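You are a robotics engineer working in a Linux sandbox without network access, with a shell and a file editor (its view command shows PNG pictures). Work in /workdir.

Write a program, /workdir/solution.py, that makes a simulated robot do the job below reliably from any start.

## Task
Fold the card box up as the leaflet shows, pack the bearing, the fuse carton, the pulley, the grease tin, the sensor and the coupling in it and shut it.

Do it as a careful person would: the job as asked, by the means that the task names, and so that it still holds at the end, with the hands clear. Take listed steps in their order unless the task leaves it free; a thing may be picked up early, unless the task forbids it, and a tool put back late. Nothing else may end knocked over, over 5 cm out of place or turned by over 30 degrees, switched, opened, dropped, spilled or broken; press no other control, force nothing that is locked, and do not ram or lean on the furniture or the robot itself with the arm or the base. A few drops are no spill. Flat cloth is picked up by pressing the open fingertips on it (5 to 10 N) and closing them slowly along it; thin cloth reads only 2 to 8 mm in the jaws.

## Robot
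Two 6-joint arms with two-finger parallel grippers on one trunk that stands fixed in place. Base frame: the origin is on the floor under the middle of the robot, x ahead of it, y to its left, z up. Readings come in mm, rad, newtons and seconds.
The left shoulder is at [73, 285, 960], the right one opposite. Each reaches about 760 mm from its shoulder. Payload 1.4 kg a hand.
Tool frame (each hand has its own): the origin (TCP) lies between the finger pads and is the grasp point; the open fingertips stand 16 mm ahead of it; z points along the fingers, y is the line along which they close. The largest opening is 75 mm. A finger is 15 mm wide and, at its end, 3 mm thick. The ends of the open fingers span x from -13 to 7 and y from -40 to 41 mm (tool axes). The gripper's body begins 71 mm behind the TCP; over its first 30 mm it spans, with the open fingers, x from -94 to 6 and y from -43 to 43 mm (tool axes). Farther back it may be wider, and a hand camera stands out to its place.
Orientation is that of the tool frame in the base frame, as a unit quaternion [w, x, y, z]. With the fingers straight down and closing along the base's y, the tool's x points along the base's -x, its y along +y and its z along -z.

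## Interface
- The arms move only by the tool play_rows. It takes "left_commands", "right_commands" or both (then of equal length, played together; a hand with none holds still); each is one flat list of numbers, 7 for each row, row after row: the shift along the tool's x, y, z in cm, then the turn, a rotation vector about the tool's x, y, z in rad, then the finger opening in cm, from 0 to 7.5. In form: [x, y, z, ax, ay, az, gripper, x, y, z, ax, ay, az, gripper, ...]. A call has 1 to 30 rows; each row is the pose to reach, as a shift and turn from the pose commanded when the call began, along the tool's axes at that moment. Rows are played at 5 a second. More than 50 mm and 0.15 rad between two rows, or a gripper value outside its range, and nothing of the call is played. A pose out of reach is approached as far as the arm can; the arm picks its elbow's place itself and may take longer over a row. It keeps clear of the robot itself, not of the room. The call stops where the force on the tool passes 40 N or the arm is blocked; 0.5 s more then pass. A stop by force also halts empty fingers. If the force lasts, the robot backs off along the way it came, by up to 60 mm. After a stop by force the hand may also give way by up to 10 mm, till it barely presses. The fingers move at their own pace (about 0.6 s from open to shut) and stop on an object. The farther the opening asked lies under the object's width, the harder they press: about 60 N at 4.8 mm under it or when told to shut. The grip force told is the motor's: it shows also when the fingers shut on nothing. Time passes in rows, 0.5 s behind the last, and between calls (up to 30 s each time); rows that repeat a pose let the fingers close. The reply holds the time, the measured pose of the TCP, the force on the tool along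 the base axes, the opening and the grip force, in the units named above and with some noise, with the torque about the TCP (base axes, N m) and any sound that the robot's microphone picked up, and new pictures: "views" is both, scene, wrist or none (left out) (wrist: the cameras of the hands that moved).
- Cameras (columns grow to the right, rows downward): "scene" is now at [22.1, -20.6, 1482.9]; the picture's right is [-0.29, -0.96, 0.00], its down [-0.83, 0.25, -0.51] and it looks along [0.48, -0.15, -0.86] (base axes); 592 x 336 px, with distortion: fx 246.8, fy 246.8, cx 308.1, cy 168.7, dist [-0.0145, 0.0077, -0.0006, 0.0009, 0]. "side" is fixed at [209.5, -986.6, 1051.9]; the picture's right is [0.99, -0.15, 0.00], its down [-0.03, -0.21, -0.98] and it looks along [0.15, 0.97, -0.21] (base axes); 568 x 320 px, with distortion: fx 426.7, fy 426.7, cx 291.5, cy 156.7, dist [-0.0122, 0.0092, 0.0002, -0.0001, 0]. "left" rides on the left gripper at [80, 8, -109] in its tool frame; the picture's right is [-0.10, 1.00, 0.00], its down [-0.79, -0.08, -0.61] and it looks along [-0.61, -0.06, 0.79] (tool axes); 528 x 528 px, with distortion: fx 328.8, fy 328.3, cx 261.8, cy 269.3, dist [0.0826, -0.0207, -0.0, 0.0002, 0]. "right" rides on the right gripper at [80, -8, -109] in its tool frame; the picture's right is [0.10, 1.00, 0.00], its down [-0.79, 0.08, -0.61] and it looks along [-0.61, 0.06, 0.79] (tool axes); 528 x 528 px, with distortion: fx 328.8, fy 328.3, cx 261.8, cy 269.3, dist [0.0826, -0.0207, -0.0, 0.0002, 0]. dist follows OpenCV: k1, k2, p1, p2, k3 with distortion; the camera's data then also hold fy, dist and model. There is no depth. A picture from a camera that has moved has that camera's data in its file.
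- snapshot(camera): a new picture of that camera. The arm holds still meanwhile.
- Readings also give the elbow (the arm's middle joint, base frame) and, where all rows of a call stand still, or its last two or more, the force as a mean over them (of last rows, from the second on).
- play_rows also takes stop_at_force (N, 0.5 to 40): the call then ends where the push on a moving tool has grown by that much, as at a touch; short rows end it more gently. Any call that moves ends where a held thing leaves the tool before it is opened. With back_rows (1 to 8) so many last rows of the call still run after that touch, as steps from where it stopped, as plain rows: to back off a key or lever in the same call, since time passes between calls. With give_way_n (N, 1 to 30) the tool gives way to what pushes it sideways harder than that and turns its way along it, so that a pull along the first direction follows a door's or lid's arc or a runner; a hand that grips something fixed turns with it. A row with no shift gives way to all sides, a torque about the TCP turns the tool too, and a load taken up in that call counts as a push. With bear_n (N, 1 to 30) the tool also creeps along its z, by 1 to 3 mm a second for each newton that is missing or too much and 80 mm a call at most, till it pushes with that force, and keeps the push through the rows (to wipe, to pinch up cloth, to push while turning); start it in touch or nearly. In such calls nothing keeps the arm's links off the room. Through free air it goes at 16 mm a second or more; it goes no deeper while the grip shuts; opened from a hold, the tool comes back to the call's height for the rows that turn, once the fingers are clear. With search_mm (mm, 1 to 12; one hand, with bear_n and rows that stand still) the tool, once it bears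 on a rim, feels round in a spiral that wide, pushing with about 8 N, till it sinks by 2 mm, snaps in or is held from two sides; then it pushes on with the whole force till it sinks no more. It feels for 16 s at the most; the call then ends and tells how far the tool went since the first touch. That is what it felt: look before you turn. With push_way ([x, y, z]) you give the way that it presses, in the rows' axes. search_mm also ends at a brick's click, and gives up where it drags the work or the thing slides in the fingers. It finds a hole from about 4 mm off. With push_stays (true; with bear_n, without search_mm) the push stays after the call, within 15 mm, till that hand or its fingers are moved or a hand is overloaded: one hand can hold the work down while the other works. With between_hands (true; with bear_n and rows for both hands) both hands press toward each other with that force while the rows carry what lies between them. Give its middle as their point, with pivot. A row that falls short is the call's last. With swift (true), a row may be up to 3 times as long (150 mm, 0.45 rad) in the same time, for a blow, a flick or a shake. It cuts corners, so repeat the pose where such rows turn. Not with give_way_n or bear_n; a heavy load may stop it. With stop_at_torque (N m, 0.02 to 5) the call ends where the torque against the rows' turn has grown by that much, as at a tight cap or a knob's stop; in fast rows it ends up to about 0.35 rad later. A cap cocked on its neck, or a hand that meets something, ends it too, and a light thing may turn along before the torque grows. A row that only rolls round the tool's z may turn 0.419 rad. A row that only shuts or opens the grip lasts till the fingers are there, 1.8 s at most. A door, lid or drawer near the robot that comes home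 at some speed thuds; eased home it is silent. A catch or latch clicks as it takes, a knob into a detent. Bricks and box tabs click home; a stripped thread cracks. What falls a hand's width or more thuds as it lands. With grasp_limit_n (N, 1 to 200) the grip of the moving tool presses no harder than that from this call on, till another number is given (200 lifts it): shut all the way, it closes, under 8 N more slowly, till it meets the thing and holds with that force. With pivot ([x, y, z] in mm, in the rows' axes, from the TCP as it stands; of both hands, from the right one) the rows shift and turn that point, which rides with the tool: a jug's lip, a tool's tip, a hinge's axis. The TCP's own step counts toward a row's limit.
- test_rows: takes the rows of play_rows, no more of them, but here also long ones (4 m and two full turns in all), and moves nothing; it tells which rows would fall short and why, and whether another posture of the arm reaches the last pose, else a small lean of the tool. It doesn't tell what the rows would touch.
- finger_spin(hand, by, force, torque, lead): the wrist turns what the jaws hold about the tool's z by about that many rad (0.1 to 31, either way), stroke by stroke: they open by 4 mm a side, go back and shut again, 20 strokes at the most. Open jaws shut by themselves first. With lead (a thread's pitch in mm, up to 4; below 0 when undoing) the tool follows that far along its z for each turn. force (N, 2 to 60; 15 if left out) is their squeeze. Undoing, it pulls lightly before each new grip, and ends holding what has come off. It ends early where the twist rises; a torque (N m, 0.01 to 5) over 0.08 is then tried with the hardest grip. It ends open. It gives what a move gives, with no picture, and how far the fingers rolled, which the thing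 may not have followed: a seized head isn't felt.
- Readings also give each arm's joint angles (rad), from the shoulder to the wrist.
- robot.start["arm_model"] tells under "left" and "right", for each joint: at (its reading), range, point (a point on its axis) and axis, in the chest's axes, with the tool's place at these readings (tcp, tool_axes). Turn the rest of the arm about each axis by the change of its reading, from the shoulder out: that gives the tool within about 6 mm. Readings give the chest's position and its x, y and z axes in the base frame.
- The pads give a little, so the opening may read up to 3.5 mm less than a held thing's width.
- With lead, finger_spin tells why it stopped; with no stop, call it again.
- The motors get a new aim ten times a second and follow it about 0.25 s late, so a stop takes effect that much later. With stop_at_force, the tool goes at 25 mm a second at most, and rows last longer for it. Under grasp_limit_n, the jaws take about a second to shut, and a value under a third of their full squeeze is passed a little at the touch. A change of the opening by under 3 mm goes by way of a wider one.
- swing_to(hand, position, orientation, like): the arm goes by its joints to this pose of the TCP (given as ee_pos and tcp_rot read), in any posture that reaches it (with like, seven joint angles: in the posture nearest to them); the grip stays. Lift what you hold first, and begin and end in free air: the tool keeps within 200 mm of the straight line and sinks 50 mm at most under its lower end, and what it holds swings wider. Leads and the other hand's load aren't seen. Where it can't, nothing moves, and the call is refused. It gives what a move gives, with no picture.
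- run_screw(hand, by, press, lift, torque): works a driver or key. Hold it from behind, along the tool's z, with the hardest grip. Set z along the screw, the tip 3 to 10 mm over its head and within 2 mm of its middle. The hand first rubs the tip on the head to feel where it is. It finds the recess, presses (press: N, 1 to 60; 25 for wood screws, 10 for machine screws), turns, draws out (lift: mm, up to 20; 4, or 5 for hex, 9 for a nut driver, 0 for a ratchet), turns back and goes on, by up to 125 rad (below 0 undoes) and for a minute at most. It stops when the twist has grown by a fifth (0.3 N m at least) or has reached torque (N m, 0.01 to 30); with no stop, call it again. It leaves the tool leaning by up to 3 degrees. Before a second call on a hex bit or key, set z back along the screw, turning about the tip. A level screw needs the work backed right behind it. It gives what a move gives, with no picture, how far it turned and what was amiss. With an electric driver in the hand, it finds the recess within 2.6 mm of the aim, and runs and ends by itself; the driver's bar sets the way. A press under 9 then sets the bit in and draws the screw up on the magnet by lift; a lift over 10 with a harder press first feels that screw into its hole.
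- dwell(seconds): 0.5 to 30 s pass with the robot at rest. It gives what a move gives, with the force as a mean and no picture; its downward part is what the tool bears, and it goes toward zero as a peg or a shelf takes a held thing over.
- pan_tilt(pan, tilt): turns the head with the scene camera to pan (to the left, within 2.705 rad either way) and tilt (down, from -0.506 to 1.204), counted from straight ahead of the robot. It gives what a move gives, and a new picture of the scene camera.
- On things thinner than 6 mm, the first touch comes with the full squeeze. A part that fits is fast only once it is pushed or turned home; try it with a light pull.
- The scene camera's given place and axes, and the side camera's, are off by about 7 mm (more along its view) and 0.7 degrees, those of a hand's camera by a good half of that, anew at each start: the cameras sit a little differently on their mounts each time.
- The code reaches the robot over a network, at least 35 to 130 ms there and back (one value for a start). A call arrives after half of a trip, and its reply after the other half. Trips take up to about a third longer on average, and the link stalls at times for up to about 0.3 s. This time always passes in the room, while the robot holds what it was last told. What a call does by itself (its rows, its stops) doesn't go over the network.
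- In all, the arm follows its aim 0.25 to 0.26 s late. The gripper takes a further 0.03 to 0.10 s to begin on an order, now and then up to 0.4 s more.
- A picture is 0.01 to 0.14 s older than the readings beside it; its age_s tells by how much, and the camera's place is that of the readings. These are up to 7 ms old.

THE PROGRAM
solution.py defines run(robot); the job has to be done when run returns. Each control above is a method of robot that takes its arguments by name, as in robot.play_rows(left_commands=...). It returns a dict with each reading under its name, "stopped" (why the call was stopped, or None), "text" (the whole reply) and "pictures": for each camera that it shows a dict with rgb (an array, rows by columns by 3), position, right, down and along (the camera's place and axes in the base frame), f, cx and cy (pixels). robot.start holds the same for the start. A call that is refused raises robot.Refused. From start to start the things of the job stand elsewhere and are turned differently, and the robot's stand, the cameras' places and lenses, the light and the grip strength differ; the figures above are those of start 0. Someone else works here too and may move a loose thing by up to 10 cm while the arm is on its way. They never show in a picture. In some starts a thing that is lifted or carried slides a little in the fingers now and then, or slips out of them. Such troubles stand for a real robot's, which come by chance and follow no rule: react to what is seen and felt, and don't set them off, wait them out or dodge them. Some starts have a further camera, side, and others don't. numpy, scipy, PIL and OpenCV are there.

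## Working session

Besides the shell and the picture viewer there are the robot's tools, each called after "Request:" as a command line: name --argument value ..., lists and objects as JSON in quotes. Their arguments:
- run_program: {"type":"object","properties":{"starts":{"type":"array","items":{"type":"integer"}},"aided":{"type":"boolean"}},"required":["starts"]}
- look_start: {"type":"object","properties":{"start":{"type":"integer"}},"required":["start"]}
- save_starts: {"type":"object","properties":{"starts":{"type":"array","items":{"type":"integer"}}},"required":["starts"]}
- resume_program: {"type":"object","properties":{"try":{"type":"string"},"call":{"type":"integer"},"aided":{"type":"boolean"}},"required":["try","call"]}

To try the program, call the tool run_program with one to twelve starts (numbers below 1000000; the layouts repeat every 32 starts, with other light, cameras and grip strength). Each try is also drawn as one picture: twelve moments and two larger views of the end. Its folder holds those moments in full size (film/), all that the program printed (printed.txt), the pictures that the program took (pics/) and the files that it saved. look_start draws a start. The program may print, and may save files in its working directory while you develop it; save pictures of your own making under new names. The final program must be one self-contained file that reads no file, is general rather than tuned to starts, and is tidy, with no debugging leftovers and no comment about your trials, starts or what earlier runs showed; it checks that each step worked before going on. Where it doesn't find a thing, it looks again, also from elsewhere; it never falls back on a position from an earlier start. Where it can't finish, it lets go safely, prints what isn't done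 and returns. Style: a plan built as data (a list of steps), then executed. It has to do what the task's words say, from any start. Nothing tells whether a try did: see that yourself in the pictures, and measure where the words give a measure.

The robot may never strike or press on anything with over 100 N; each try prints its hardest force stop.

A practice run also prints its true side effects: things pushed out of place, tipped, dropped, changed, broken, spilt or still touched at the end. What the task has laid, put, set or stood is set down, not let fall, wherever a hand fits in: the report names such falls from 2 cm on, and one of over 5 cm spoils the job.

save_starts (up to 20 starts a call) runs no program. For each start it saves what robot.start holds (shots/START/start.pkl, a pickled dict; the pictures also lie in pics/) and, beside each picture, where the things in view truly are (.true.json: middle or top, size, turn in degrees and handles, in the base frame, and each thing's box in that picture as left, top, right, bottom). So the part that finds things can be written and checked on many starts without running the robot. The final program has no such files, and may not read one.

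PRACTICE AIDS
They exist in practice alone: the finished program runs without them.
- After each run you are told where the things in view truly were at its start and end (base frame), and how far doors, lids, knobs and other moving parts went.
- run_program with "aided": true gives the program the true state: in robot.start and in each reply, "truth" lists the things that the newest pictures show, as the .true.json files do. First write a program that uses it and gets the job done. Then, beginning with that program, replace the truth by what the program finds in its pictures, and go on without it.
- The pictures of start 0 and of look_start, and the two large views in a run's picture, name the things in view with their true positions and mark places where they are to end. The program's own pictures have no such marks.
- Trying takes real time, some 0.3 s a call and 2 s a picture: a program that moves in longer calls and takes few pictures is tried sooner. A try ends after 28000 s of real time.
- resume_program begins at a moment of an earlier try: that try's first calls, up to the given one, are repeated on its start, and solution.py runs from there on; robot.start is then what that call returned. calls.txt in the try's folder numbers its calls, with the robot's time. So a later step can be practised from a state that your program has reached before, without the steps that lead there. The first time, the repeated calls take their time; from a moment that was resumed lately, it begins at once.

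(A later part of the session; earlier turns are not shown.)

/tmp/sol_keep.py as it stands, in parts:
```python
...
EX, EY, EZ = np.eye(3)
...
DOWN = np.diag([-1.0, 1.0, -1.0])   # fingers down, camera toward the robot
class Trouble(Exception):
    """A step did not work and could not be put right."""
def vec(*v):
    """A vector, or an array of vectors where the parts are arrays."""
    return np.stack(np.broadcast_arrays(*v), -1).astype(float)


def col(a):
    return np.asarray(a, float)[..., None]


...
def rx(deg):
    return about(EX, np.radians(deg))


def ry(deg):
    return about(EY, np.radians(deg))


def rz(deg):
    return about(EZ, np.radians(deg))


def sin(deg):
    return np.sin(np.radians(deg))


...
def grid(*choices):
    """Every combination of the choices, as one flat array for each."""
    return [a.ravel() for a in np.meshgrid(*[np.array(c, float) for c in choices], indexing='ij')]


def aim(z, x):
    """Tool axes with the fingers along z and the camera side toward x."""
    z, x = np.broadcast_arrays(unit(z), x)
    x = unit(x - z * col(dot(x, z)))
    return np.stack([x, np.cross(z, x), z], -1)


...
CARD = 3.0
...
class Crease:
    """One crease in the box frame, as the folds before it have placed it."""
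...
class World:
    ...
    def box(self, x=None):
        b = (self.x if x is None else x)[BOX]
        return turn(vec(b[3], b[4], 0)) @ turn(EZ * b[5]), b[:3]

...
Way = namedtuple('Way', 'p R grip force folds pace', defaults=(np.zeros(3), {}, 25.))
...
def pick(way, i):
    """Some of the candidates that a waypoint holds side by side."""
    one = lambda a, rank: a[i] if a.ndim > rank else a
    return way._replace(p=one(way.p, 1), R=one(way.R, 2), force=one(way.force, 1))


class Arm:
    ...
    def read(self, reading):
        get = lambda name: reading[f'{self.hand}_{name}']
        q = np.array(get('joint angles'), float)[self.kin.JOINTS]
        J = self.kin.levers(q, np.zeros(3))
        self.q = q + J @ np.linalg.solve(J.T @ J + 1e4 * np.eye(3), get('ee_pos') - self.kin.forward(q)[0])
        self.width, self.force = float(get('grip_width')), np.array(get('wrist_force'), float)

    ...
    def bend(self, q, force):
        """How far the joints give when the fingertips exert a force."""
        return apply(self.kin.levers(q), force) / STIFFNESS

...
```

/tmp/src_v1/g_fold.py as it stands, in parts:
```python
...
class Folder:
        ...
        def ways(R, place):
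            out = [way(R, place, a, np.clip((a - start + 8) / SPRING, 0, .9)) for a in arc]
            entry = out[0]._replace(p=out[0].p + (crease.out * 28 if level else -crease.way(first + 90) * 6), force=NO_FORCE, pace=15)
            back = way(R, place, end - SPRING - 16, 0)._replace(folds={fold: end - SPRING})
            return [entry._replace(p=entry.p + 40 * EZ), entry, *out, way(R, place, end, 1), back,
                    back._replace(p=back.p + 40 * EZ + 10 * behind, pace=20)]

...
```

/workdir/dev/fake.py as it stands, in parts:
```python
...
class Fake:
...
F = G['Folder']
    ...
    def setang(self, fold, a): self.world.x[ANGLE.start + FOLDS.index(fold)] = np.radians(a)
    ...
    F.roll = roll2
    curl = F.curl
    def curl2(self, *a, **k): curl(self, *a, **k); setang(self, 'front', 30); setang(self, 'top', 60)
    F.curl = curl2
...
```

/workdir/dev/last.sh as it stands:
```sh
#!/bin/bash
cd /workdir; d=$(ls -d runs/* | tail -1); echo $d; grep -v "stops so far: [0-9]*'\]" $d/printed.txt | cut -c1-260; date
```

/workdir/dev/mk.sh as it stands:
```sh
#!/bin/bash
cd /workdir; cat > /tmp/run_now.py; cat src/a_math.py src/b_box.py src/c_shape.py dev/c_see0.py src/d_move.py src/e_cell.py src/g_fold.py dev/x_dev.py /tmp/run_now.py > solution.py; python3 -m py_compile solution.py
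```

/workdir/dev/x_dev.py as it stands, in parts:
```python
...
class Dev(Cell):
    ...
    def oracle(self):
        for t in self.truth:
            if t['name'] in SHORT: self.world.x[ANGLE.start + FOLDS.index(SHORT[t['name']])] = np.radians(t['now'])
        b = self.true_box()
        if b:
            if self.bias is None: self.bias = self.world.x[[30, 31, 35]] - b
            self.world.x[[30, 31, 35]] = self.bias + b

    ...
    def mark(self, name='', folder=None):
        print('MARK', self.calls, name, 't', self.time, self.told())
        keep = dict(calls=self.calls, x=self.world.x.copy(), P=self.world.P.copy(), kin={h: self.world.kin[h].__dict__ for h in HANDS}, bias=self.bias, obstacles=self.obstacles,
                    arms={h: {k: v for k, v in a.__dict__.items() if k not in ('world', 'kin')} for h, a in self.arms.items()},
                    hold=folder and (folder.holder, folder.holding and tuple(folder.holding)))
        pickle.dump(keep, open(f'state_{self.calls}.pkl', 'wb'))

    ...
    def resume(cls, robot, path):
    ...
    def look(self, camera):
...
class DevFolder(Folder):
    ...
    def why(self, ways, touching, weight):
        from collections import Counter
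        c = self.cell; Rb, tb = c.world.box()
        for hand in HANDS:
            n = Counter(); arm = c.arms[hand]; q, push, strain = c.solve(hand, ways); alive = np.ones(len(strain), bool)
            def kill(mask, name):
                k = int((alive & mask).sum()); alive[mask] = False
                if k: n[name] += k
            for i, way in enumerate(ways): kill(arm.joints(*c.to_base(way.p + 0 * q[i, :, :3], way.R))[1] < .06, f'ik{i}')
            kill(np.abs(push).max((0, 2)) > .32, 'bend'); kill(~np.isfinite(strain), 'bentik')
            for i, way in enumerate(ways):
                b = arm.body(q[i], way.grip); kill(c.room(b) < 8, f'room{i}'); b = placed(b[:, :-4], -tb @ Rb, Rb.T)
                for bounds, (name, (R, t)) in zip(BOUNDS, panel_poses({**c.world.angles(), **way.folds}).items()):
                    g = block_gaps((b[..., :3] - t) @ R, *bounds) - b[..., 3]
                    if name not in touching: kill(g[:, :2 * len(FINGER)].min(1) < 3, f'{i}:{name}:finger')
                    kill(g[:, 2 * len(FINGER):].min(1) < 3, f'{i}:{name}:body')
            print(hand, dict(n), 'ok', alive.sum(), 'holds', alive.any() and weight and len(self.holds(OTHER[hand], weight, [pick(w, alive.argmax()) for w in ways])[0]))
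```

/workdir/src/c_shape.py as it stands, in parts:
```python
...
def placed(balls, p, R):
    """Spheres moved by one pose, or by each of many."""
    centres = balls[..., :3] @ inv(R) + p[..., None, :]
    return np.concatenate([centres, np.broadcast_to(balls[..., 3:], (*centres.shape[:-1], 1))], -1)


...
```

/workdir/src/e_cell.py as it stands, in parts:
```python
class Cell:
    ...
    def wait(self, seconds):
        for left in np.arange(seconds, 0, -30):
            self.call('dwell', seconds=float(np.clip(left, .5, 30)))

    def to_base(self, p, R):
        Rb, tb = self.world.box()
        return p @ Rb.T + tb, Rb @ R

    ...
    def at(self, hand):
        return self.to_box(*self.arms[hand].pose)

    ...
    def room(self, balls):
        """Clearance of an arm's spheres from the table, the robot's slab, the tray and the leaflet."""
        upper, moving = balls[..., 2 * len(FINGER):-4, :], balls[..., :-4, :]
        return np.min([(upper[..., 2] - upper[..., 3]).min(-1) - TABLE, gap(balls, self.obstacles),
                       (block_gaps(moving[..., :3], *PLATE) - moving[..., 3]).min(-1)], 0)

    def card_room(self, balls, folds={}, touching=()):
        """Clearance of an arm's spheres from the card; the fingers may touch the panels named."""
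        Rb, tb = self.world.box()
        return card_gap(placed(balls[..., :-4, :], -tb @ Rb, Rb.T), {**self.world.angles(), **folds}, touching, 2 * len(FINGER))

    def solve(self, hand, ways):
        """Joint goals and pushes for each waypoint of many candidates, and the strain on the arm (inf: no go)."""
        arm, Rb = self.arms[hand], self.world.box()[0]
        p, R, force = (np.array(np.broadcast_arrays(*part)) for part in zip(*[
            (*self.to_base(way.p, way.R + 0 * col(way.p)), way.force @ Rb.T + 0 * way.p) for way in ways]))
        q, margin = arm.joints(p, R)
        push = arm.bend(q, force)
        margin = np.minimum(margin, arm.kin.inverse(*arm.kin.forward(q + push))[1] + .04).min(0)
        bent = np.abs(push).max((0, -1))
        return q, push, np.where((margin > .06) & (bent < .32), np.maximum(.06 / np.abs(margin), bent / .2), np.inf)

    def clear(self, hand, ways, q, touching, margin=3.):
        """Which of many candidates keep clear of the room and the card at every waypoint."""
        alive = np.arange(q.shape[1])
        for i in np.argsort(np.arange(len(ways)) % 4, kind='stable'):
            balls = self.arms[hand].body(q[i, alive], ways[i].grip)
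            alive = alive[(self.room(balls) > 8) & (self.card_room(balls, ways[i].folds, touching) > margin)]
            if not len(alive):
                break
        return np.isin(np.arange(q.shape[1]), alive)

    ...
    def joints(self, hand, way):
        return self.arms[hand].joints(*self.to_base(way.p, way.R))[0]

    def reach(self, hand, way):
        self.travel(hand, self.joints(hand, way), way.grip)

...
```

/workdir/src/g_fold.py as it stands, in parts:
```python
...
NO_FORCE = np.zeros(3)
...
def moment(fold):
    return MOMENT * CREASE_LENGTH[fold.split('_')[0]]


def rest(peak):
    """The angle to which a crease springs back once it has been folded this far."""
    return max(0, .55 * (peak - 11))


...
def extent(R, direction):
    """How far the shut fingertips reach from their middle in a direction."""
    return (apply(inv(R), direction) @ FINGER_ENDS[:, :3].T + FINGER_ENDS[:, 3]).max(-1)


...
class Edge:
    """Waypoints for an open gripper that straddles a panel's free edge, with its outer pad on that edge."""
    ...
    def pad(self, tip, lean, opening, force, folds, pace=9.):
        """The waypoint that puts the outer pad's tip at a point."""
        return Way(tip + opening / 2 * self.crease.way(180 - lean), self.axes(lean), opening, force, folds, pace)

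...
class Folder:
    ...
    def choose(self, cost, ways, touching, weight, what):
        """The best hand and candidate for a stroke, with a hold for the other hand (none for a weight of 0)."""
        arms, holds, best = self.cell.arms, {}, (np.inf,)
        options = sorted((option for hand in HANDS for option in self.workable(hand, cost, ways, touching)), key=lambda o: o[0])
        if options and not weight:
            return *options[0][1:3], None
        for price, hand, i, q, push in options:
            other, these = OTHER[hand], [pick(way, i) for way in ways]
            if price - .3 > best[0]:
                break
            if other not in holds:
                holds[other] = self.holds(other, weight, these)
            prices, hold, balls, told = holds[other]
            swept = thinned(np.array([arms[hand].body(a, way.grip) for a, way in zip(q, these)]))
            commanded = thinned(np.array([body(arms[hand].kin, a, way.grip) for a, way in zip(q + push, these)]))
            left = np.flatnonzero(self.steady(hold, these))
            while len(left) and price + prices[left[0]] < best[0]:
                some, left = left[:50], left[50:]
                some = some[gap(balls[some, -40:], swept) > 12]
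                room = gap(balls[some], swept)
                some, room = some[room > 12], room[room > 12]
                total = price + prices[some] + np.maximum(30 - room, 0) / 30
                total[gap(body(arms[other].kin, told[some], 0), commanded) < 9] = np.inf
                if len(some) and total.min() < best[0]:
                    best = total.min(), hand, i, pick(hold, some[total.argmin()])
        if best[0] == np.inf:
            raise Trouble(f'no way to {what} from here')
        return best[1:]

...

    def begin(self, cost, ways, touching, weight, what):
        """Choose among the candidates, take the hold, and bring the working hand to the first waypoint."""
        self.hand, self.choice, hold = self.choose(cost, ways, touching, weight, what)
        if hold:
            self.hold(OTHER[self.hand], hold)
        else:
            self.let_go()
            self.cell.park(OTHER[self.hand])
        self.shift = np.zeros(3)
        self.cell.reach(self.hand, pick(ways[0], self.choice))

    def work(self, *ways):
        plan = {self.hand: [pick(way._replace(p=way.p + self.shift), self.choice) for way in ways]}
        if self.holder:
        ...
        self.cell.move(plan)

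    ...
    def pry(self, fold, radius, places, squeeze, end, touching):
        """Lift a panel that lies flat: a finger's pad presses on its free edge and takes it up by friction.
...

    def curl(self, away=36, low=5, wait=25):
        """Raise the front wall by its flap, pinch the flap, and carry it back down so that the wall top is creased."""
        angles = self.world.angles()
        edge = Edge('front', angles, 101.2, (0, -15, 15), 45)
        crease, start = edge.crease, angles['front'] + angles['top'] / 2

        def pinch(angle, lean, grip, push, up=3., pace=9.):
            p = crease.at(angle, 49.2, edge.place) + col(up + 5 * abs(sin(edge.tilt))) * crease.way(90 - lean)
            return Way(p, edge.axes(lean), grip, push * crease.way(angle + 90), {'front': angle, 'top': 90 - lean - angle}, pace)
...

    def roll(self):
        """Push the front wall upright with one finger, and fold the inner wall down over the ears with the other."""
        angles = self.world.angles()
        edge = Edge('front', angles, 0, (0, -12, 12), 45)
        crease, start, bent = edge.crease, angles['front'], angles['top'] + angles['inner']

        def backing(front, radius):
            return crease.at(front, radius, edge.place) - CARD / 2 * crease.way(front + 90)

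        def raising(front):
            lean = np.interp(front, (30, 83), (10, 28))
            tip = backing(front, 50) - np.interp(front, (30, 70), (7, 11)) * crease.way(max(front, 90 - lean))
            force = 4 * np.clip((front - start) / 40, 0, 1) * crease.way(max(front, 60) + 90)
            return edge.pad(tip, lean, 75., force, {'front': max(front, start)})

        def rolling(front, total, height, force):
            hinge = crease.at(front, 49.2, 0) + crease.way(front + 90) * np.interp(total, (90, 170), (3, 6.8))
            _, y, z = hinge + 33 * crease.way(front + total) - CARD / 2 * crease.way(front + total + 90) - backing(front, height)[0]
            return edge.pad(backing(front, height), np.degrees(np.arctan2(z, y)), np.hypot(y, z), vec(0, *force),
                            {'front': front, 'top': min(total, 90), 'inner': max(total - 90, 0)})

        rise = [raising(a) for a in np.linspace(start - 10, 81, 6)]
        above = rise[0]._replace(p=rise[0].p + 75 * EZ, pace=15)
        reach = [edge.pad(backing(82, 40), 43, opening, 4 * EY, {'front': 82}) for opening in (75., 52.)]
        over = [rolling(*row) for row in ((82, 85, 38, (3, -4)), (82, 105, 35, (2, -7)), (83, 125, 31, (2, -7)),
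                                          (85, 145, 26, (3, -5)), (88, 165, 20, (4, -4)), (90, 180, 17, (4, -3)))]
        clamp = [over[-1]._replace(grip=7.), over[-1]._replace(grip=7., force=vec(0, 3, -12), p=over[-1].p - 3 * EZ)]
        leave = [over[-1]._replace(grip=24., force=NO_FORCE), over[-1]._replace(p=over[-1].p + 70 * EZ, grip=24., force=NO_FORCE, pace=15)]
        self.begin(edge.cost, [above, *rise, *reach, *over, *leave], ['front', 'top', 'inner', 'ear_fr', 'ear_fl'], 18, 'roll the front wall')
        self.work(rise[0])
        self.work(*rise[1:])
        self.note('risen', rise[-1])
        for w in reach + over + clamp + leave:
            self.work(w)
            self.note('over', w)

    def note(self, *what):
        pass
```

```bash
cd /workdir && python3 - <<'E'
s=open('src/g_fold.py').read()
a=s.index("    def roll(self):"); b=s.index("    def note(self, *what)")
s=s[:a]+'''    def roll(self):
        """Push the flap over the ears and down with one finger, while the other finger backs the front wall."""
        angles = self.world.angles()
        edge = Edge('front', angles, 0, (0, -12, 12), 45)
        crease, start, bent = edge.crease, angles['front'], angles['top'] + angles['inner']

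        def on_flap(front, total, radius):
            hinge = crease.at(front, 49.2, edge.place) + 6.8 * crease.way(front + min(total, 88))
            return hinge + radius * crease.way(front + total) - CARD / 2 * crease.way(front + total + 90)

        def folds(front, total):
            return {'front': max(front, start), 'top': min(total, 88), 'inner': max(total - 88, 0)}

        def pushing(front, total, force):
            tip = on_flap(front, total, 26) - 3 * crease.way(front + total + 90) - 54 * crease.way(156)
            return edge.pad(tip, 24, 54., vec(0, *force), folds(front, total))

        def rolling(front, total, height, force):
            back = crease.at(front, height, edge.place) - CARD / 2 * crease.way(front + 90)
            _, y, z = (on_flap(front, total, 30) - back)[0]
            return edge.pad(back, np.degrees(np.arctan2(z, y)), np.hypot(y, z), vec(0, *force), folds(front, total), 6.)

        rise = [pushing(start - 8, bent, (0, 0)), pushing(start, bent, (0, 0)), pushing(62, bent + 5, (1, -.5)),
                pushing(76, bent + 12, (2, -1.5)), pushing(86, max(bent + 15, 66), (2, -4))]
        above = rise[0]._replace(p=rise[0].p + 50 * EZ, pace=15)
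        over = [rolling(*row) for row in ((88, 85, 35, (3, -7)), (89, 105, 29, (3, -10)), (89, 125, 24, (3, -9)),
                                          (90, 145, 20, (3, -6)), (90, 163, 19, (4, -4)), (90, 180, 19, (4, -3)))]
        clamp = [over[-1]._replace(grip=7.), over[-1]._replace(grip=7., force=vec(0, 3, -12), p=over[-1].p - 3 * EZ)]
        leave = [over[-1]._replace(grip=24., force=NO_FORCE), over[-1]._replace(p=over[-1].p + 70 * EZ, grip=24., force=NO_FORCE, pace=15)]
        self.begin(edge.cost, [above, *rise, *over, *leave], ['front', 'top', 'inner', 'ear_fr', 'ear_fl'], 18, 'roll the front wall')
        self.work(*rise[:3])
        for w in rise[3:] + over + clamp + leave:
            self.work(w)
            self.note('over', w)

    def twist(self, fold, end, radius, place, posed):
        """Fold an upright panel: the fingers fork its top edge and the wrist turns it round its crease."""
        angles = self.world.angles()
        start, settled = angles[fold], rest(end) + 10
        flip, tilt, lean = grid((1, -1), (0, -12, 12, -24, 24), (0, -7, 7))

        def way(angle, grip, lift=0., pose=posed, push=0., pace=12.):
            crease = Crease(fold, {**angles, **pose})
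            up = crease.along * np.sign(crease.along[2])
            R = aim(-up, col(flip) * crease.way(angle)) @ rx(lean) @ ry(tilt)
            return Way(crease.at(angle, radius, place) + lift * up, R, grip, push * crease.way(angle + 90), {**pose, fold: angle}, pace)

        entry = [way(start, 34., 50, {}, pace=15), way(start, 34., 0, {}), way(start, 5., 0, {})]
        arc = [way(a, 5., push=moment(fold) / radius) for a in np.linspace(start + 15, end, 8)]
        back = [way(a, 5.) for a in np.linspace(end, settled, 4)[1:]]
        leave = [way(settled, 20.), way(settled, 20., 50, pace=15)]
        self.begin(np.square(tilt / 30) + abs(lean) / 14, [*entry, *arc, *leave], [fold], 12, f'fold the {fold}')
        self.work(*entry, entry[-1])
        self.note('fork', entry[-1])
        self.work(*arc)
        self.cell.wait(8)
        self.note('twisted', arc[-1])
        self.work(*back, *leave)

    def drag(self, poses):
        """Slide the box over the table through poses (x, y, turn), with the open fingertips pressed on its base."""
        Rb, tb = self.world.box()
        x, y, tilt, roll = grid((0, -25, 25), (0, -25, 25), (0, -15, 15, -30, 30), range(0, 360, 20))
        R = rz(roll) @ DOWN @ ry(tilt)
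        press = Way(vec(x, y, CARD + extent(R, -EZ)), R, 66., -13 * EZ, pace=3)
        slide, last = [], np.zeros(3)
        for *place, yaw in poses:
            Q, t = Rb.T @ rz(yaw), (vec(*place, tb[2]) - tb) @ Rb
            slide.append(Way(press.p @ Q.T + t, Q @ R, 66., press.force + 4 * (t - last) / (np.linalg.norm(t - last) + 5), None, 14))
            last = t
        above = press._replace(p=press.p + 60 * EZ, force=NO_FORCE, pace=15)
        free = slide[-1]._replace(force=NO_FORCE)
        self.begin(np.hypot(x, y) / 100 + abs(tilt) / 60, [above, press, *slide], ['base'], 0, 'slide the box')
        self.work(above._replace(p=press.p + 6 * EZ), press._replace(force=NO_FORCE), press._replace(force=-2 * EZ), press, *slide, free._replace(force=press.force))
        self.note('slid', free)
        self.work(free, free._replace(p=free.p + 4 * EZ, force=EZ), free._replace(p=free.p + 60 * EZ))
        self.world.x[[30, 31, 35]] = *poses[-1][:2], np.radians(poses[-1][2])

'''+s[b:]
s=s.replace("def curl(self, away=36, low=5, wait=25)","def curl(self, away=36, low=5, wait=10)")
open('src/g_fold.py','w').write(s)
s=open('src/e_cell.py').read()
s=s.replace("""            alive = alive[(self.room(balls) > 8) & (self.card_room(balls, ways[i].folds, touching) > margin)]""","""            alive = alive[(self.room(balls) > 8) & (ways[i].folds is None or self.card_room(balls, ways[i].folds, touching) > margin)]""")
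open('src/e_cell.py','w').write(s)
s=open('dev/fake.py').read()
s=s.replace("    curl = F.curl","""    twist = F.twist
    def twist2(self, fold, end, *a, **k): twist(self, fold, end, *a, **k); setang(self, fold, .59 * end)
    F.twist = twist2
    curl = F.curl""").replace("setang(self, 'front', 30); setang(self, 'top', 60)","setang(self, 'front', 46); setang(self, 'top', 46)")
open('dev/fake.py','w').write(s)
s=open('dev/x_dev.py').read()
s=s.replace("""kill(c.room(b) < 8, f'room{i}'); b = placed(b[:, :-4], -tb @ Rb, Rb.T)
""","""kill(c.room(b) < 8, f'room{i}'); b = placed(b[:, :-4], -tb @ Rb, Rb.T)
                if way.folds is None: continue
""")
open('dev/x_dev.py','w').write(s)
E
cat > /tmp/r.py <<'E'
def glide(c, goal, n=4):
    a = vec(*c.world.x[[30, 31]], np.degrees(c.world.x[35]))
    return [a + t * (vec(*goal) - a) for t in np.linspace(0, 1, n + 1)[1:]]

def run(robot):
    c, f = Dev.resume(robot, '/workdir/runs/035_start30/state_117.pkl'); c.mute = ()
    f.drag(glide(c, (365, 90, -90))); c.oracle(); c.mark('dragged', f)
    for name, side, place in (('ear_fr', 'side_r', 121), ('ear_br', 'side_r', 121), ('ear_fl', 'side_l', -121), ('ear_bl', 'side_l', -121)):
        f.twist(name, 148, 30, place, {side: 88}); c.oracle(); c.mark(name, f)
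    f.drag(glide(c, (430, 90, -90))); c.oracle(); c.mark('dragged', f)
    f.pry('front', 101.2, (0, -15, 15), 9, 40, ['front', 'top', 'inner']); c.oracle(); c.mark('pried', f)
    f.curl(); c.oracle(); c.mark('curled', f)
    f.roll(); c.oracle(); print(c.heard); c.look(f.hand); c.mark('rolled', f)
E
dev/mk.sh < /tmp/r.py && timeout 500 python3 -u dev/fake.py 30 2>&1 | grep -v "^ [0-9]" | cut -c1-400 | tail -40
```

```text
> slide the box: left cost 0.00 p [ -9 -13   3] z [   0    0 -100] x [-95  33   0] 0.1s
MARK 122 dragged t 14.8 {}
Traceback (most recent call last):
  File "/workdir/dev/fake.py", line 36, in <module>
    t = time.time(); G['run'](Fake()); print('cpu', time.time() - t)
                     ~~~~~~~~^^^^^^^^
  File "/workdir/solution.py", line 1281, in run
    f.twist(name, 148, 30, place, {side: 88}); c.oracle(); c.mark(name, f)
    ~~~~~~~^^^^^^^^^^^^^^^^^^^^^^^^^^^^^^^^^^
  File "/workdir/dev/fake.py", line 31, in twist2
    def twist2(self, fold, end, *a, **k): twist(self, fold, end, *a, **k); setang(self, fold, .59 * end)
                                          ~~~~~^^^^^^^^^^^^^^^^^^^^^^^^^^
  File "/workdir/solution.py", line 1143, in twist
    self.begin(np.square(tilt / 30) + abs(lean) / 14, [*entry, *arc, *leave], [fold], 12, f'fold the {fold}')
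    ~~~~~~~~~~^^^^^^^^^^^^^^^^^^^^^^^^^^^^^^^^^^^^^^^^^^^^^^^^^^^^^^^^^^^^^^^^^^^^^^^^^^^^^^^^^^^^^^^^^^^^^^^
  File "/workdir/solution.py", line 943, in begin
    self.hand, self.choice, hold = self.choose(cost, ways, touching, weight, what)
                                   ~~~~~~~~~~~^^^^^^^^^^^^^^^^^^^^^^^^^^^^^^^^^^^^
  File "/workdir/solution.py", line 1249, in choose
    try: hand, i, h = super().choose(cost, ways, touching, weight, what)
                      ~~~~~~~~~~~~~~^^^^^^^^^^^^^^^^^^^^^^^^^^^^^^^^^^^^
  File "/workdir/solution.py", line 895, in choose
    options = sorted((option for hand in HANDS for option in self.workable(hand, cost, ways, touching)), key=lambda o: o[0])
  File "/workdir/solution.py", line 895, in <genexpr>
    options = sorted((option for hand in HANDS for option in self.workable(hand, cost, ways, touching)), key=lambda o: o[0])
                                                             ~~~~~~~~~~~~~^^^^^^^^^^^^^^^^^^^^^^^^^^^^
  File "/workdir/solution.py", line 884, in workable
    q, push, strain = self.cell.solve(hand, ways)
                      ~~~~~~~~~~~~~~~^^^^^^^^^^^^
  File "/workdir/solution.py", line 701, in solve
    q, margin = arm.joints(p, R)
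                ~~~~~~~~~~^^^^^^
  File "/workdir/solution.py", line 568, in joints
    q, margin = self.kin.inverse(p - R @ TIP, R)
                                 ~~^~~~~~~~~
ValueError: operands could not be broadcast together with shapes (13,3) (13,30,3) 
```

```bash
cd /workdir && python3 - <<'E'
s=open('src/e_cell.py').read()
s=s.replace("""        p, R, force = (np.array(np.broadcast_arrays(*part)) for part in zip(*[
            (*self.to_base(way.p, way.R + 0 * col(way.p)), way.force @ Rb.T + 0 * way.p) for way in ways]))
        q, margin = arm.joints(p, R)
        push = arm.bend(q, force)""","""        p, R, force = (np.array([part + 0 * like for part in parts]) for parts, like in zip(
            zip(*[(way.p, way.R, way.force) for way in ways]), (ways[0].R[..., 0], ways[0].R, ways[0].R[..., 0])))
        q, margin = arm.joints(*self.to_base(p, R))
        push = arm.bend(q, force @ Rb.T)""")
open('src/e_cell.py','w').write(s)
E
dev/mk.sh < /tmp/r.py && timeout 500 python3 -u dev/fake.py 30 2>&1 | grep -v "^ [0-9]" | cut -c1-400 | tail -40
```

```text
> slide the box: left cost 0.00 p [ -9 -13   3] z [   0    0 -100] x [-95  33   0] 0.2s
MARK 122 dragged t 14.8 {}
left {'ik0': 5, 'ik3': 11, 'ik6': 1, 'ik12': 1, 'room0': 3, 'room1': 6, '2:side_r:finger': 3} ok 0 holds False
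right {'ik0': 12, 'ik5': 2, 'ik6': 10, 'ik7': 4, 'ik8': 2} ok 0 holds False
Traceback (most recent call last):
  File "/workdir/dev/fake.py", line 36, in <module>
    t = time.time(); G['run'](Fake()); print('cpu', time.time() - t)
                     ~~~~~~~~^^^^^^^^
  File "/workdir/solution.py", line 1281, in run
    f.twist(name, 148, 30, place, {side: 88}); c.oracle(); c.mark(name, f)
    ~~~~~~~^^^^^^^^^^^^^^^^^^^^^^^^^^^^^^^^^^
  File "/workdir/dev/fake.py", line 31, in twist2
    def twist2(self, fold, end, *a, **k): twist(self, fold, end, *a, **k); setang(self, fold, .59 * end)
                                          ~~~~~^^^^^^^^^^^^^^^^^^^^^^^^^^
  File "/workdir/solution.py", line 1143, in twist
    self.begin(np.square(tilt / 30) + abs(lean) / 14, [*entry, *arc, *leave], [fold], 12, f'fold the {fold}')
    ~~~~~~~~~~^^^^^^^^^^^^^^^^^^^^^^^^^^^^^^^^^^^^^^^^^^^^^^^^^^^^^^^^^^^^^^^^^^^^^^^^^^^^^^^^^^^^^^^^^^^^^^^
  File "/workdir/solution.py", line 943, in begin
    self.hand, self.choice, hold = self.choose(cost, ways, touching, weight, what)
                                   ~~~~~~~~~~~^^^^^^^^^^^^^^^^^^^^^^^^^^^^^^^^^^^^
  File "/workdir/solution.py", line 1249, in choose
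    try: hand, i, h = super().choose(cost, ways, touching, weight, what)
                      ~~~~~~~~~~~~~~^^^^^^^^^^^^^^^^^^^^^^^^^^^^^^^^^^^^
  File "/workdir/solution.py", line 918, in choose
    raise Trouble(f'no way to {what} from here')
<run_path>.Trouble: no way to fold the ear_fr from here
```

```bash
cd /workdir && python3 - <<'E'
s=open('src/g_fold.py').read()
a=s.index("    def twist(self"); b=s.index("    def drag(self")
s=s[:a]+'''    def twist(self, fold, end, radius, place, posed):
        """Fold an upright panel: the fingers fork its top edge and the wrist turns it round its crease."""
        angles = self.world.angles()
        start, settled = angles[fold], .59 * end
        flip, tilt, lean = grid((1, -1), (0, -12, 12, -24, 24), (0, -7, 7))

        def way(angle, play=1.5, lift=0., pose=posed, push=0., pace=12.):
            crease, facing = Crease(fold, {**angles, **pose}), np.clip(angle, start + 28, end - 18)
            up = crease.along * np.sign(crease.along[2])
            R = aim(-up, col(flip) * crease.way(facing)) @ rx(lean) @ ry(tilt)
            return Way(crease.at(angle, radius, place) + lift * up, R, CARD + play + 24 * abs(np.tan(np.radians(facing - angle))),
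                       push * crease.way(angle + 90), {**pose, fold: angle}, pace)

        entry = [way(start, 28, 50, {}, pace=15), way(start, 28, 0, {})]
        arc = [way(a, push=moment(fold) / radius) for a in (*np.linspace(start + 28, end - 18, 6), end)]
        back = [way(a) for a in np.linspace(end - 18, settled, 3)]
        leave = [way(settled, 16), way(settled, 16, 50, pace=15)]
        self.begin(np.square(tilt / 30) + abs(lean) / 14, [*entry, *arc, *leave], [fold], 12, f'fold the {fold}')
        self.work(*entry, *arc)
        self.cell.wait(8)
        self.note('twisted', arc[-1])
        self.work(*back, *leave)

'''+s[b:]
open('src/g_fold.py','w').write(s)
E
sed -i 's/148, 30, place/148, 36, place/; s/(365, 90, -90)/(385, 90, -90)/' /tmp/r.py
dev/mk.sh < /tmp/r.py && timeout 500 python3 -u dev/fake.py 30 2>&1 | grep -v "^ [0-9]" | cut -c1-400 | grep -v '^  '| tail -40
```

```text
> slide the box: left cost 0.00 p [-10  -8   3] z [   0    0 -100] x [-78  63   0] 0.1s
MARK 122 dragged t 14.6 {}
> fold the ear_fr: right cost 0.16 p [  79 -106   31] z [-11 -19 -97] x [ 37  90 -22] hold [-54  44   4] [ 31   4 -95] [-53 -82 -21] 2.6s
MARK 128 ear_fr t 32.9 {}
> fold the ear_br: right cost 0.16 p [ 79 106  31] z [-11  19 -97] x [ 37 -90 -22] hold [-54 -22   5] [ 22  34 -91] [ 24 -93 -29] 2.1s
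MARK 136 ear_br t 55.1 {}
left {'ik0': 13, 'ik5': 6, 'ik6': 9, 'room0': 2} ok 0 holds False
right {'ik0': 29, 'ik7': 1} ok 0 holds False
Traceback (most recent call last):
<run_path>.Trouble: no way to fold the ear_fl from here
```

```bash
cd /workdir && python3 - <<'E'
s=open('src/g_fold.py').read()
a=s.index("    def twist(self"); b=s.index("    def drag(self")
s=s[:a]+'''    def twist(self, fold, end, radius, place, posed):
        """Fold an upright panel: the fingers fork its top edge and the wrist turns it round its crease.

        The wrist cannot roll all the way with the panel; for the rest the fork is opened wider."""
        angles = self.world.angles()
        start, settled = angles[fold], .59 * end
        flip, tilt, lean = grid((1, -1), (0, -12, 12, -24, 24), (0, -7, 7))

        def way(angle, play=1.5, lift=0., pose=posed, push=0., pace=12.):
            crease, facing = Crease(fold, {**angles, **pose}), np.clip(angle, first, last)
            up = crease.along * np.sign(crease.along[2])
            R = aim(-up, col(flip) * crease.way(facing)) @ rx(lean) @ ry(tilt)
            return Way(crease.at(angle, radius, place) + lift * up, R, CARD + play + 22 * abs(np.tan(np.radians(facing - angle))),
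                       push * crease.way(angle + 90), {**pose, fold: angle}, pace)

        for first, last in ((start + 28, end - 18), (start + 42, end - 18), (start + 15, end - 36), (start + 55, end - 36)):
            entry = [way(start, 26, 50, {}, pace=15), way(start, 26, 0, {})]
            arc = [way(a, push=moment(fold) / radius) for a in (first - 14, *np.linspace(first, last, 5), end)]
            back = [way(a) for a in np.linspace(last, settled, 3)]
            leave = [way(settled, 16), way(settled, 16, 50, pace=15)]
            if self.begin(np.square(tilt / 30) + abs(lean) / 14, [*entry, *arc, *leave], [fold], 12):
                break
        else:
            raise Trouble(f'no way to fold the {fold} from here')
        self.work(*entry, *arc)
        self.cell.wait(8)
        self.note('twisted', arc[-1])
        self.work(*back, *leave)

'''+s[b:]
s=s.replace("""        if best[0] == np.inf:
            raise Trouble(f'no way to {what} from here')
        return best[1:]""","""        return best[1:]""")
s=s.replace("""    def begin(self, cost, ways, touching, weight, what):
        \"\"\"Choose among the candidates, take the hold, and bring the working hand to the first waypoint.\"\"\"
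        self.hand, self.choice, hold = self.choose(cost, ways, touching, weight, what)
""","""    def begin(self, cost, ways, touching, weight, what=None):
        \"\"\"Choose among the candidates, take the hold, and bring the working hand to the first waypoint.\"\"\"
        chosen = self.choose(cost, ways, touching, weight, what)
        if not chosen:
            if what:
                raise Trouble(f'no way to {what} from here')
            return False
        self.hand, self.choice, hold = chosen
""").replace("""        self.cell.reach(self.hand, pick(ways[0], self.choice))
""","""        self.cell.reach(self.hand, pick(ways[0], self.choice))
        return True
""")
open('src/g_fold.py','w').write(s)
s=open('dev/x_dev.py').read()
s=s.replace("""        try: hand, i, h = super().choose(cost, ways, touching, weight, what)
        except Trouble: self.why(ways, touching, weight); raise
""","""        chosen = super().choose(cost, ways, touching, weight, what)
        if not chosen: self.why(ways, touching, weight); return chosen
        hand, i, h = chosen
""")
open('dev/x_dev.py','w').write(s)
E
dev/mk.sh < /tmp/r.py && timeout 500 python3 -u dev/fake.py 30 2>&1 | grep -v "^ [0-9]" | cut -c1-400 | grep -v '^  '| tail -40
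```

```text
> slide the box: left cost 0.00 p [-10  -8   3] z [   0    0 -100] x [-78  63   0] 0.1s
MARK 122 dragged t 14.6 {}
> None: right cost 0.16 p [  87 -109   31] z [-11 -19 -97] x [ 37  90 -22] hold [-54  44   4] [ 31   4 -95] [-53 -82 -21] 2.4s
MARK 128 ear_fr t 33.1 {}
> None: right cost 0.16 p [ 87 109  31] z [-11  19 -97] x [ 37 -90 -22] hold [-54 -22   5] [ 22  34 -91] [ 24 -93 -29] 2.1s
MARK 136 ear_br t 55.5 {}
left {'ik0': 13, 'ik5': 2, 'ik6': 13, 'room0': 2} ok 0 holds False
right {'ik0': 29, 'ik7': 1} ok 0 holds False
left {'ik0': 8, 'ik5': 5, 'ik6': 10, 'room0': 7} ok 0 holds False
right {'ik0': 29, 'ik7': 1} ok 0 holds False
left {'ik0': 15, 'ik6': 6, 'ik7': 9} ok 0 holds False
right {'ik0': 26, 'ik4': 3, 'ik8': 1} ok 0 holds False
> None: left cost 0.16 p [ -74 -104   32] z [ 18 -15 -97] x [-68  70 -23] hold [36 22  5] [-43  36 -83] [  0 -92 -40] 1.8s
MARK 143 ear_fl t 74.2 {}
> None: left cost 0.16 p [-90 109  31] z [ 10  20 -98] x [-28 -93 -22] hold [36 22  5] [-43  36 -83] [  0 -92 -40] 1.7s
MARK 147 ear_bl t 86.5 {}
> slide the box: left cost 0.00 p [ 0 11  3] z [   0    0 -100] x [ 94 -34   0] 0.1s
MARK 152 dragged t 101.2 {}
> lift the front: left cost 0.54 p [ -15 -162    4] z [ 17  14 -98] x [-98   2 -17] hold [36  0  5] [-44 -19 -88] [ 71 -67 -21] 9.0s
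MARK 163 pried t 128.4 {}
> raise the front wall: left cost 0.86 p [ -15 -150   24] z [ 62  11 -78] x [-79   9 -61] hold [36  0  5] [-44 -19 -88] [ 71 -67 -21] 5.3s
MARK 177 curled t 147.9 {}
> roll the front wall: left cost 0.32 p [ -12 -139   59] z [ 34  38 -86] x [-94  14 -31] hold [36  0  5] [-44 -19 -88] [ 71 -67 -21] 3.4s

MARK 193 rolled t 166.7 {}
cpu 28.643513917922974
```

```bash
cd /workdir && python3 - <<'E'
s=open('src/g_fold.py').read()
s=s.replace("((start + 28, end - 18), (start + 42, end - 18), (start + 15, end - 36), (start + 55, end - 36))","((24, end - 18), (42, end - 18), (12, end - 36), (50, end - 36))")
s=s.replace("CARD + play + 22 * abs(np.tan(np.radians(facing - angle))),","CARD + play + 26 * abs(sin(facing - angle)),")
open('src/g_fold.py','w').write(s)
E
dev/mk.sh < /tmp/r.py && timeout 500 python3 -u dev/fake.py 30 2>&1 | grep -v "^ [0-9]" | cut -c1-200 | grep -v '^  '| grep -v MARK | tail -40
```

```text
> slide the box: left cost 0.00 p [-10  -8   3] z [   0    0 -100] x [-78  63   0] 0.1s
> None: right cost 0.16 p [  86 -108   31] z [-12 -19 -97] x [ 39  89 -22] hold [-54  44   4] [ 31   4 -95] [-53 -82 -21] 2.6s
> None: right cost 0.16 p [ 86 108  31] z [-12  19 -97] x [ 39 -89 -22] hold [-54   0   5] [ 22  34 -91] [ 24 -93 -29] 2.2s
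left {'ik0': 10, 'ik5': 3, 'ik6': 12, 'room0': 5} ok 0 holds False
right {'ik0': 29, 'ik7': 1} ok 0 holds False
left {'ik0': 5, 'ik5': 6, 'ik6': 9, 'room0': 8, '8:side_l:finger': 1} ok 1 holds 1101
right {'ik0': 28, 'ik7': 1, 'ik8': 1} ok 0 holds False
left {'ik0': 15, 'ik6': 7, 'ik7': 8} ok 0 holds False
right {'ik0': 26, 'ik4': 3, 'ik8': 1} ok 0 holds False
> None: left cost 0.16 p [ -71 -102   32] z [ 19 -13 -97] x [-74  63 -23] hold [36 22  5] [-43  36 -83] [  0 -92 -40] 2.1s
> None: left cost 0.16 p [-86 108  31] z [ 12  19 -97] x [-39 -89 -22] hold [36 22  5] [-43  36 -83] [  0 -92 -40] 1.7s
> slide the box: left cost 0.00 p [ 0 11  3] z [   0    0 -100] x [ 94 -34   0] 0.1s
> lift the front: left cost 0.54 p [ -15 -162    4] z [ 17  14 -98] x [-98   2 -17] hold [36  0  5] [-44 -19 -88] [ 71 -67 -21] 8.2s
> raise the front wall: left cost 0.86 p [ -15 -150   24] z [ 62  11 -78] x [-79   9 -61] hold [36  0  5] [-44 -19 -88] [ 71 -67 -21] 4.7s
> roll the front wall: left cost 0.32 p [ -12 -139   59] z [ 34  38 -86] x [-94  14 -31] hold [36  0  5] [-44 -19 -88] [ 71 -67 -21] 3.1s

cpu 30.284206867218018
```

Request:
resume_program --try "035_start30" --call 117 --aided true

```text
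start 30: the program crashed; ended at 719 s after 72 calls; force stops 0; side effects: spares front is still touched; spares inner is still touched; picture: runs/036_start30/film.png
truly, at the start (base frame, mm): card box middle [422.0, 59.0, 741.0], turned -92.0 degrees; bearing middle [550.0, -186.0, 752.0], turned 177.0 degrees; card box inside top [424.0, 59.0, 743.0], turned -92.0 degrees; fuse carton middle [461.0, -174.0, 753.0], turned 168.0 degrees; pulley middle [539.0, -265.0, 754.0], turned 172.0 degrees; grease tin middle [450.0, -253.0, 753.0], turned -176.0 degrees; sensor middle [524.0, -344.0, 753.0], turned 175.0 degrees; coupling middle [439.0, -332.0, 755.0], turned 172.0 degrees; card box inner wall middle [265.0, 65.0, 741.0], turned to 0.0 degrees (shut 90.0, open 0.0); card box wall top middle [293.0, 64.0, 741.0], turned to -0.0 degrees (shut 90.0, open 0.0); card box front wall middle [321.0, 63.0, 741.0], turned to -0.0 degrees (shut 90.0, open 0.0); card box right front ear middle [316.0, -53.0, 741.0], turned to -0.0 degrees (shut 90.0, open 0.0); card box right side middle [418.0, -57.0, 741.0], turned to 0.0 degrees (shut 90.0, open 0.0); card box left front ear middle [323.0, 179.0, 741.0], turned to -0.0 degrees (shut 90.0, open 0.0); spares tray middle [495.0, -259.0, 746.0], turned 172.0 degrees; card box left side middle [426.0, 176.0, 741.0], turned to 0.0 degrees (shut 90.0, open 0.0)
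truly, at the end (base frame, mm): card box middle [432.0, 90.0, 741.0], turned -89.0 degrees; card box inside top [434.0, 90.0, 743.0], turned -89.0 degrees; fuse carton middle [461.0, -174.0, 753.0], turned 168.0 degrees; grease tin middle [450.0, -253.0, 753.0], turned -176.0 degrees; sensor middle [524.0, -344.0, 753.0], turned 175.0 degrees; coupling middle [439.0, -332.0, 755.0], turned 172.0 degrees; card box wall top middle [356.0, 89.0, 790.0], turned to 94.1 degrees (shut 90.0, open 0.0); card box inner wall middle [382.0, 89.0, 781.0], turned to 21.9 degrees (shut 90.0, open 0.0); card box front wall middle [354.0, 89.0, 766.0], turned to 87.0 degrees (shut 90.0, open 0.0); card box left front ear middle [358.0, 151.0, 766.0], turned to 89.5 degrees (shut 90.0, open 0.0); card box right side middle [433.0, -2.0, 766.0], turned to 90.3 degrees (shut 90.0, open 0.0); card box right front ear middle [359.0, 27.0, 766.0], turned to 89.4 degrees (shut 90.0, open 0.0); card box right back ear middle [509.0, 26.0, 766.0], turned to 83.0 degrees (shut 90.0, open 0.0); card box left side middle [431.0, 181.0, 766.0], turned to 90.3 degrees (shut 90.0, open 0.0); card box back wall middle [533.0, 91.0, 741.0], turned to 0.0 degrees (shut 90.0, open 0.0); card box left back ear middle [508.0, 155.0, 766.0], turned to 83.0 degrees (shut 90.0, open 0.0)
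truly, parts that move: card box inner wall turns from 90 (shut) to 0 (open) degrees: 0 at the start, -1.6 to 22.2 on the way, 21.9 at the end; card box wall top turns from 90 (shut) to 0 (open) degrees: -0 at the start, -0 to 94.1 on the way, 94.1 at the end; card box front wall turns from 90 (shut) to 0 (open) degrees: -0 at the start, -0 to 91 on the way, 87 at the end; card box right front ear turns from 90 (shut) to 0 (open) degrees: -0 at the start, -17.1 to 146.8 on the way, 89.4 at the end; card box right side turns from 90 (shut) to 0 (open) degrees: 0 at the start, 0 to 142.2 on the way, 90.3 at the end; card box left front ear turns from 90 (shut) to 0 (open) degrees: -0 at the start, -18.1 to 143.6 on the way, 89.5 at the end; card box left side turns from 90 (shut) to 0 (open) degrees: 0 at the start, 0 to 141.9 on the way, 90.3 at the end; card box back wall turns from 90 (shut) to 0 (open) degrees: 0.1 at the start, 0 to 0.2 on the way, 0 at the end
: 87, front: 28, inner: 5, side_r: 80, top: 93} box [428, 91, 741] -90 0
 180 curl left at [ -13.4 -113.1   37.9] err [ 1.6 -0.4  0.6] felt [-0.2 -0.1 -0.6] w 2.2 {ear_br: 83, ear_fl: 85, ear_fr: 87, front: 40, inner: 3, side_r: 80, top: 72} box [428, 91, 741] -89 0
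 181 curl left at [-15.2 -92.2  97. ] err [-0.2 -0.9 -2.1] felt [-0.5  0.1  1. ] w 25.9 {ear_br: 83, ear_fl: 85, ear_fr: 87, front: 42, side_r: 80, top: 54} box [428, 91, 741] -89 0
MARK 181 curled t 703.2 {ear_br: 83, ear_fl: 85, ear_fr: 87, front: 42, side_r: 80, top: 54} box [428, 91, 741] -89 0
> roll the front wall: left cost 0.32 p [ -12 -138   57] z [ 34  38 -86] x [-94  14 -31] hold [36  0  5] [-43 -20 -88] [ 72 -66 -21] 3.7s
 185 over left at [-12.7 -88.7  59.9] err [-0.7  0.5 -1.3] felt [-0.2  0.8  0.4] w 53.8 {ear_br: 83, ear_fl: 88, ear_fr: 88, front: 80, inner: 2, side_r: 80, top: 63} box [428, 91, 741] -89 0
 186 over left at [-12.4 -78.3  54.1] err [-0.4 -2.1 -2.5] felt [-0.3  1.5 -2.8] w 53.8 {ear_br: 83, ear_fl: 96, ear_fr: 99, front: 88, inner: 4, side_r: 82, top: 67} box [428, 91, 741] -89 0
 187 over left at [-11.9 -64.3  42.8] err [ 0.1 -3.8 -3.7] felt [-0.7  2.2 -4.8] w 42.7 {ear_br: 83, ear_fl: 102, ear_fr: 104, front: 91, inner: 10, side_l: 89, side_r: 89, top: 84} box [428, 91, 741] -89 0
 188 over left at [-12.1 -59.9  36.8] err [-0.1 -0.1 -1.1] felt [-0.4  2.1 -8.3] w 39.8 {ear_br: 83, ear_fl: 99, ear_fr: 99, front: 91, inner: 14, side_l: 92, side_r: 92, top: 93} box [428, 91, 741] -89 0
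   !! 189 ['stopped in row 2 (left hand): the held thing left the tool; the commanded pose is now the measured one']
Traceback (most recent call last):
  File "solution.py", line 1295, in run
    f.roll(); c.oracle(); print(c.heard); c.look(f.hand); c.mark('rolled', f)
    ~~~~~~^^
  File "solution.py", line 1128, in roll
    self.work(w)
    ~~~~~~~~~^^^
  File "solution.py", line 960, in work
    self.cell.move(plan)
    ~~~~~~~~~~~~~~^^^^^^
  File "solution.py", line 683, in move
    self.play(tracks, **options)
    ~~~~~~~~~^^^^^^^^^^^^^^^^^^^
  File "solution.py", line 661, in play
    raise Trouble(reply['stopped'] or 'a pose was out of reach')
<run_path>.Trouble: stopped in row 2 (left hand): the held thing left the tool; the commanded pose is now the measured one
```

```bash
cd /workdir && dev/last.sh | cut -c1-230 | head -24
```

```text
runs/036_start30
> slide the box: left cost 0.00 p [-10  -8   3] z [   0    0 -100] x [-78  63   0] 0.1s
 121 slid left at [-24.  -20.9   6.1] err [15.1 11.9  3.1] felt [ -1.4  -0.6 -12.6] w 66.0 {ear_bl: -11, ear_fl: -11, ear_fr: -5, side_l: 82, side_r: 84} box [407, 81, 741] -91 0
MARK 122 dragged t 491.0 {ear_bl: -11, ear_fl: -11, ear_fr: -5, side_l: 82, side_r: 84} box [407, 82, 741] -91 0
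> None: right cost 0.16 p [  86 -108   31] z [-12 -19 -97] x [ 39  89 -22] hold [-54  44   4] [ 31   5 -95] [-50 -84 -21] 2.5s
 127 twisted right at [ 78.2 -44.5  29.3] err [ 4.7 -2.  -2.4] felt [0.8 0.7 0.4] w 12.5 {ear_bl: -11, ear_fr: 147, side_l: 82, side_r: 81} box [407, 82, 741] -91 0
MARK 128 ear_fr t 520.5 {ear_bl: -11, ear_fr: 87, side_l: 82, side_r: 83} box [406, 81, 741] -91 0
> None: right cost 0.16 p [ 86 108  31] z [-12  19 -97] x [ 39 -89 -22] hold [-54   0   5] [ 21  35 -91] [ 27 -92 -29] 1.7s
 135 twisted right at [76.5 39.2 27.1] err [ 3.  -3.2 -4.5] felt [ 0.7 -0.3  0. ] w 12.5 {ear_bl: -11, ear_br: 141, ear_fl: -11, ear_fr: 87, side_l: 82, side_r: 82} box [405, 80, 741] -92 0
MARK 136 ear_br t 553.8 {ear_bl: -11, ear_br: 83, ear_fl: -11, side_l: 82, side_r: 80} box [409, 77, 741] -89 0
left {'ik0': 10, 'ik5': 3, 'ik6': 12, 'room0': 5} ok 0 holds False
right {'ik0': 28, 'ik7': 1, 'bentik': 1} ok 0 holds False
> None: left cost 0.00 p [ -76 -105   32] z [   3    0 -100] x [-67  74  -2] hold [36 22  5] [-57  -8 -82] [ 68 -61 -41] 2.5s
 142 twisted left at [-76.3 -43.3  31.6] err [-2.9 -0.8 -0. ] felt [-0.7  0.7  1.1] w 13.0 {ear_br: 83, ear_fl: 144, ear_fr: 87, side_l: 78, side_r: 80} box [409, 76, 741] -89 0
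MARK 143 ear_fl t 584.2 {ear_br: 83, ear_fl: 85, ear_fr: 87, side_l: 83, side_r: 80} box [410, 77, 741] -90 0
> None: left cost 0.16 p [-86 108  31] z [ 12  19 -97] x [-39 -89 -22] hold [ 36 -22   5] [-42  37 -83] [ -3 -92 -40] 2.1s
 150 twisted left at [-77.3  42.7  30.4] err [-3.8  0.2 -1.3] felt [-0.6 -0.8  0.3] w 12.0 {ear_bl: 140, ear_br: 83, ear_fr: 87, side_l: 78, side_r: 80} box [410, 77, 741] -90 0
MARK 151 ear_bl t 617.0 {ear_bl: 83, ear_br: 83, ear_fr: 87, side_l: 83, side_r: 80} box [409, 78, 741] -89 0
> slide the box: left cost 0.00 p [-6  7  3] z [   0    0 -100] x [-77  64   0] 0.1s
 155 slid left at [-11.2  17.3   3.3] err [ 11.5 -10.3   0.3] felt [ -2.1   1.7 -14.9] w 66.2 {ear_bl: 83, ear_br: 83, ear_fl: 85, ear_fr: 86, side_l: 83, side_r: 80} box [427, 91, 741] -89 0
MARK 156 dragged t 629.9 {ear_bl: 83, ear_br: 83, ear_fl: 85, ear_fr: 86, side_l: 83, side_r: 80} box [428, 92, 741] -89 0
> lift the front: left cost 0.54 p [ -15 -162    4] z [ 17  14 -98] x [-98   2 -17] hold [36  0  5] [-43 -20 -88] [ 72 -66 -21] 7.8s
 161 table left at [ -14.6 -165.6    5.4] err [ 0.4 -3.7  1.2] felt [-0.2  0.9 -5.8] w 48.2 {ear_br: 83, ear_fl: 85, ear_fr: 86, side_r: 80} box [428, 92, 741] -89 0
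 162 pry left at [ -14.6 -152.5   20.2] err [0.4 0.6 0.8] felt [-0.2  8.4  3.5] w 49.2 {ear_br: 83, ear_fl: 85, ear_fr: 86, front: 4, inner: 3, side_r: 80, top: 3} box [428, 92, 741] -89 0
```

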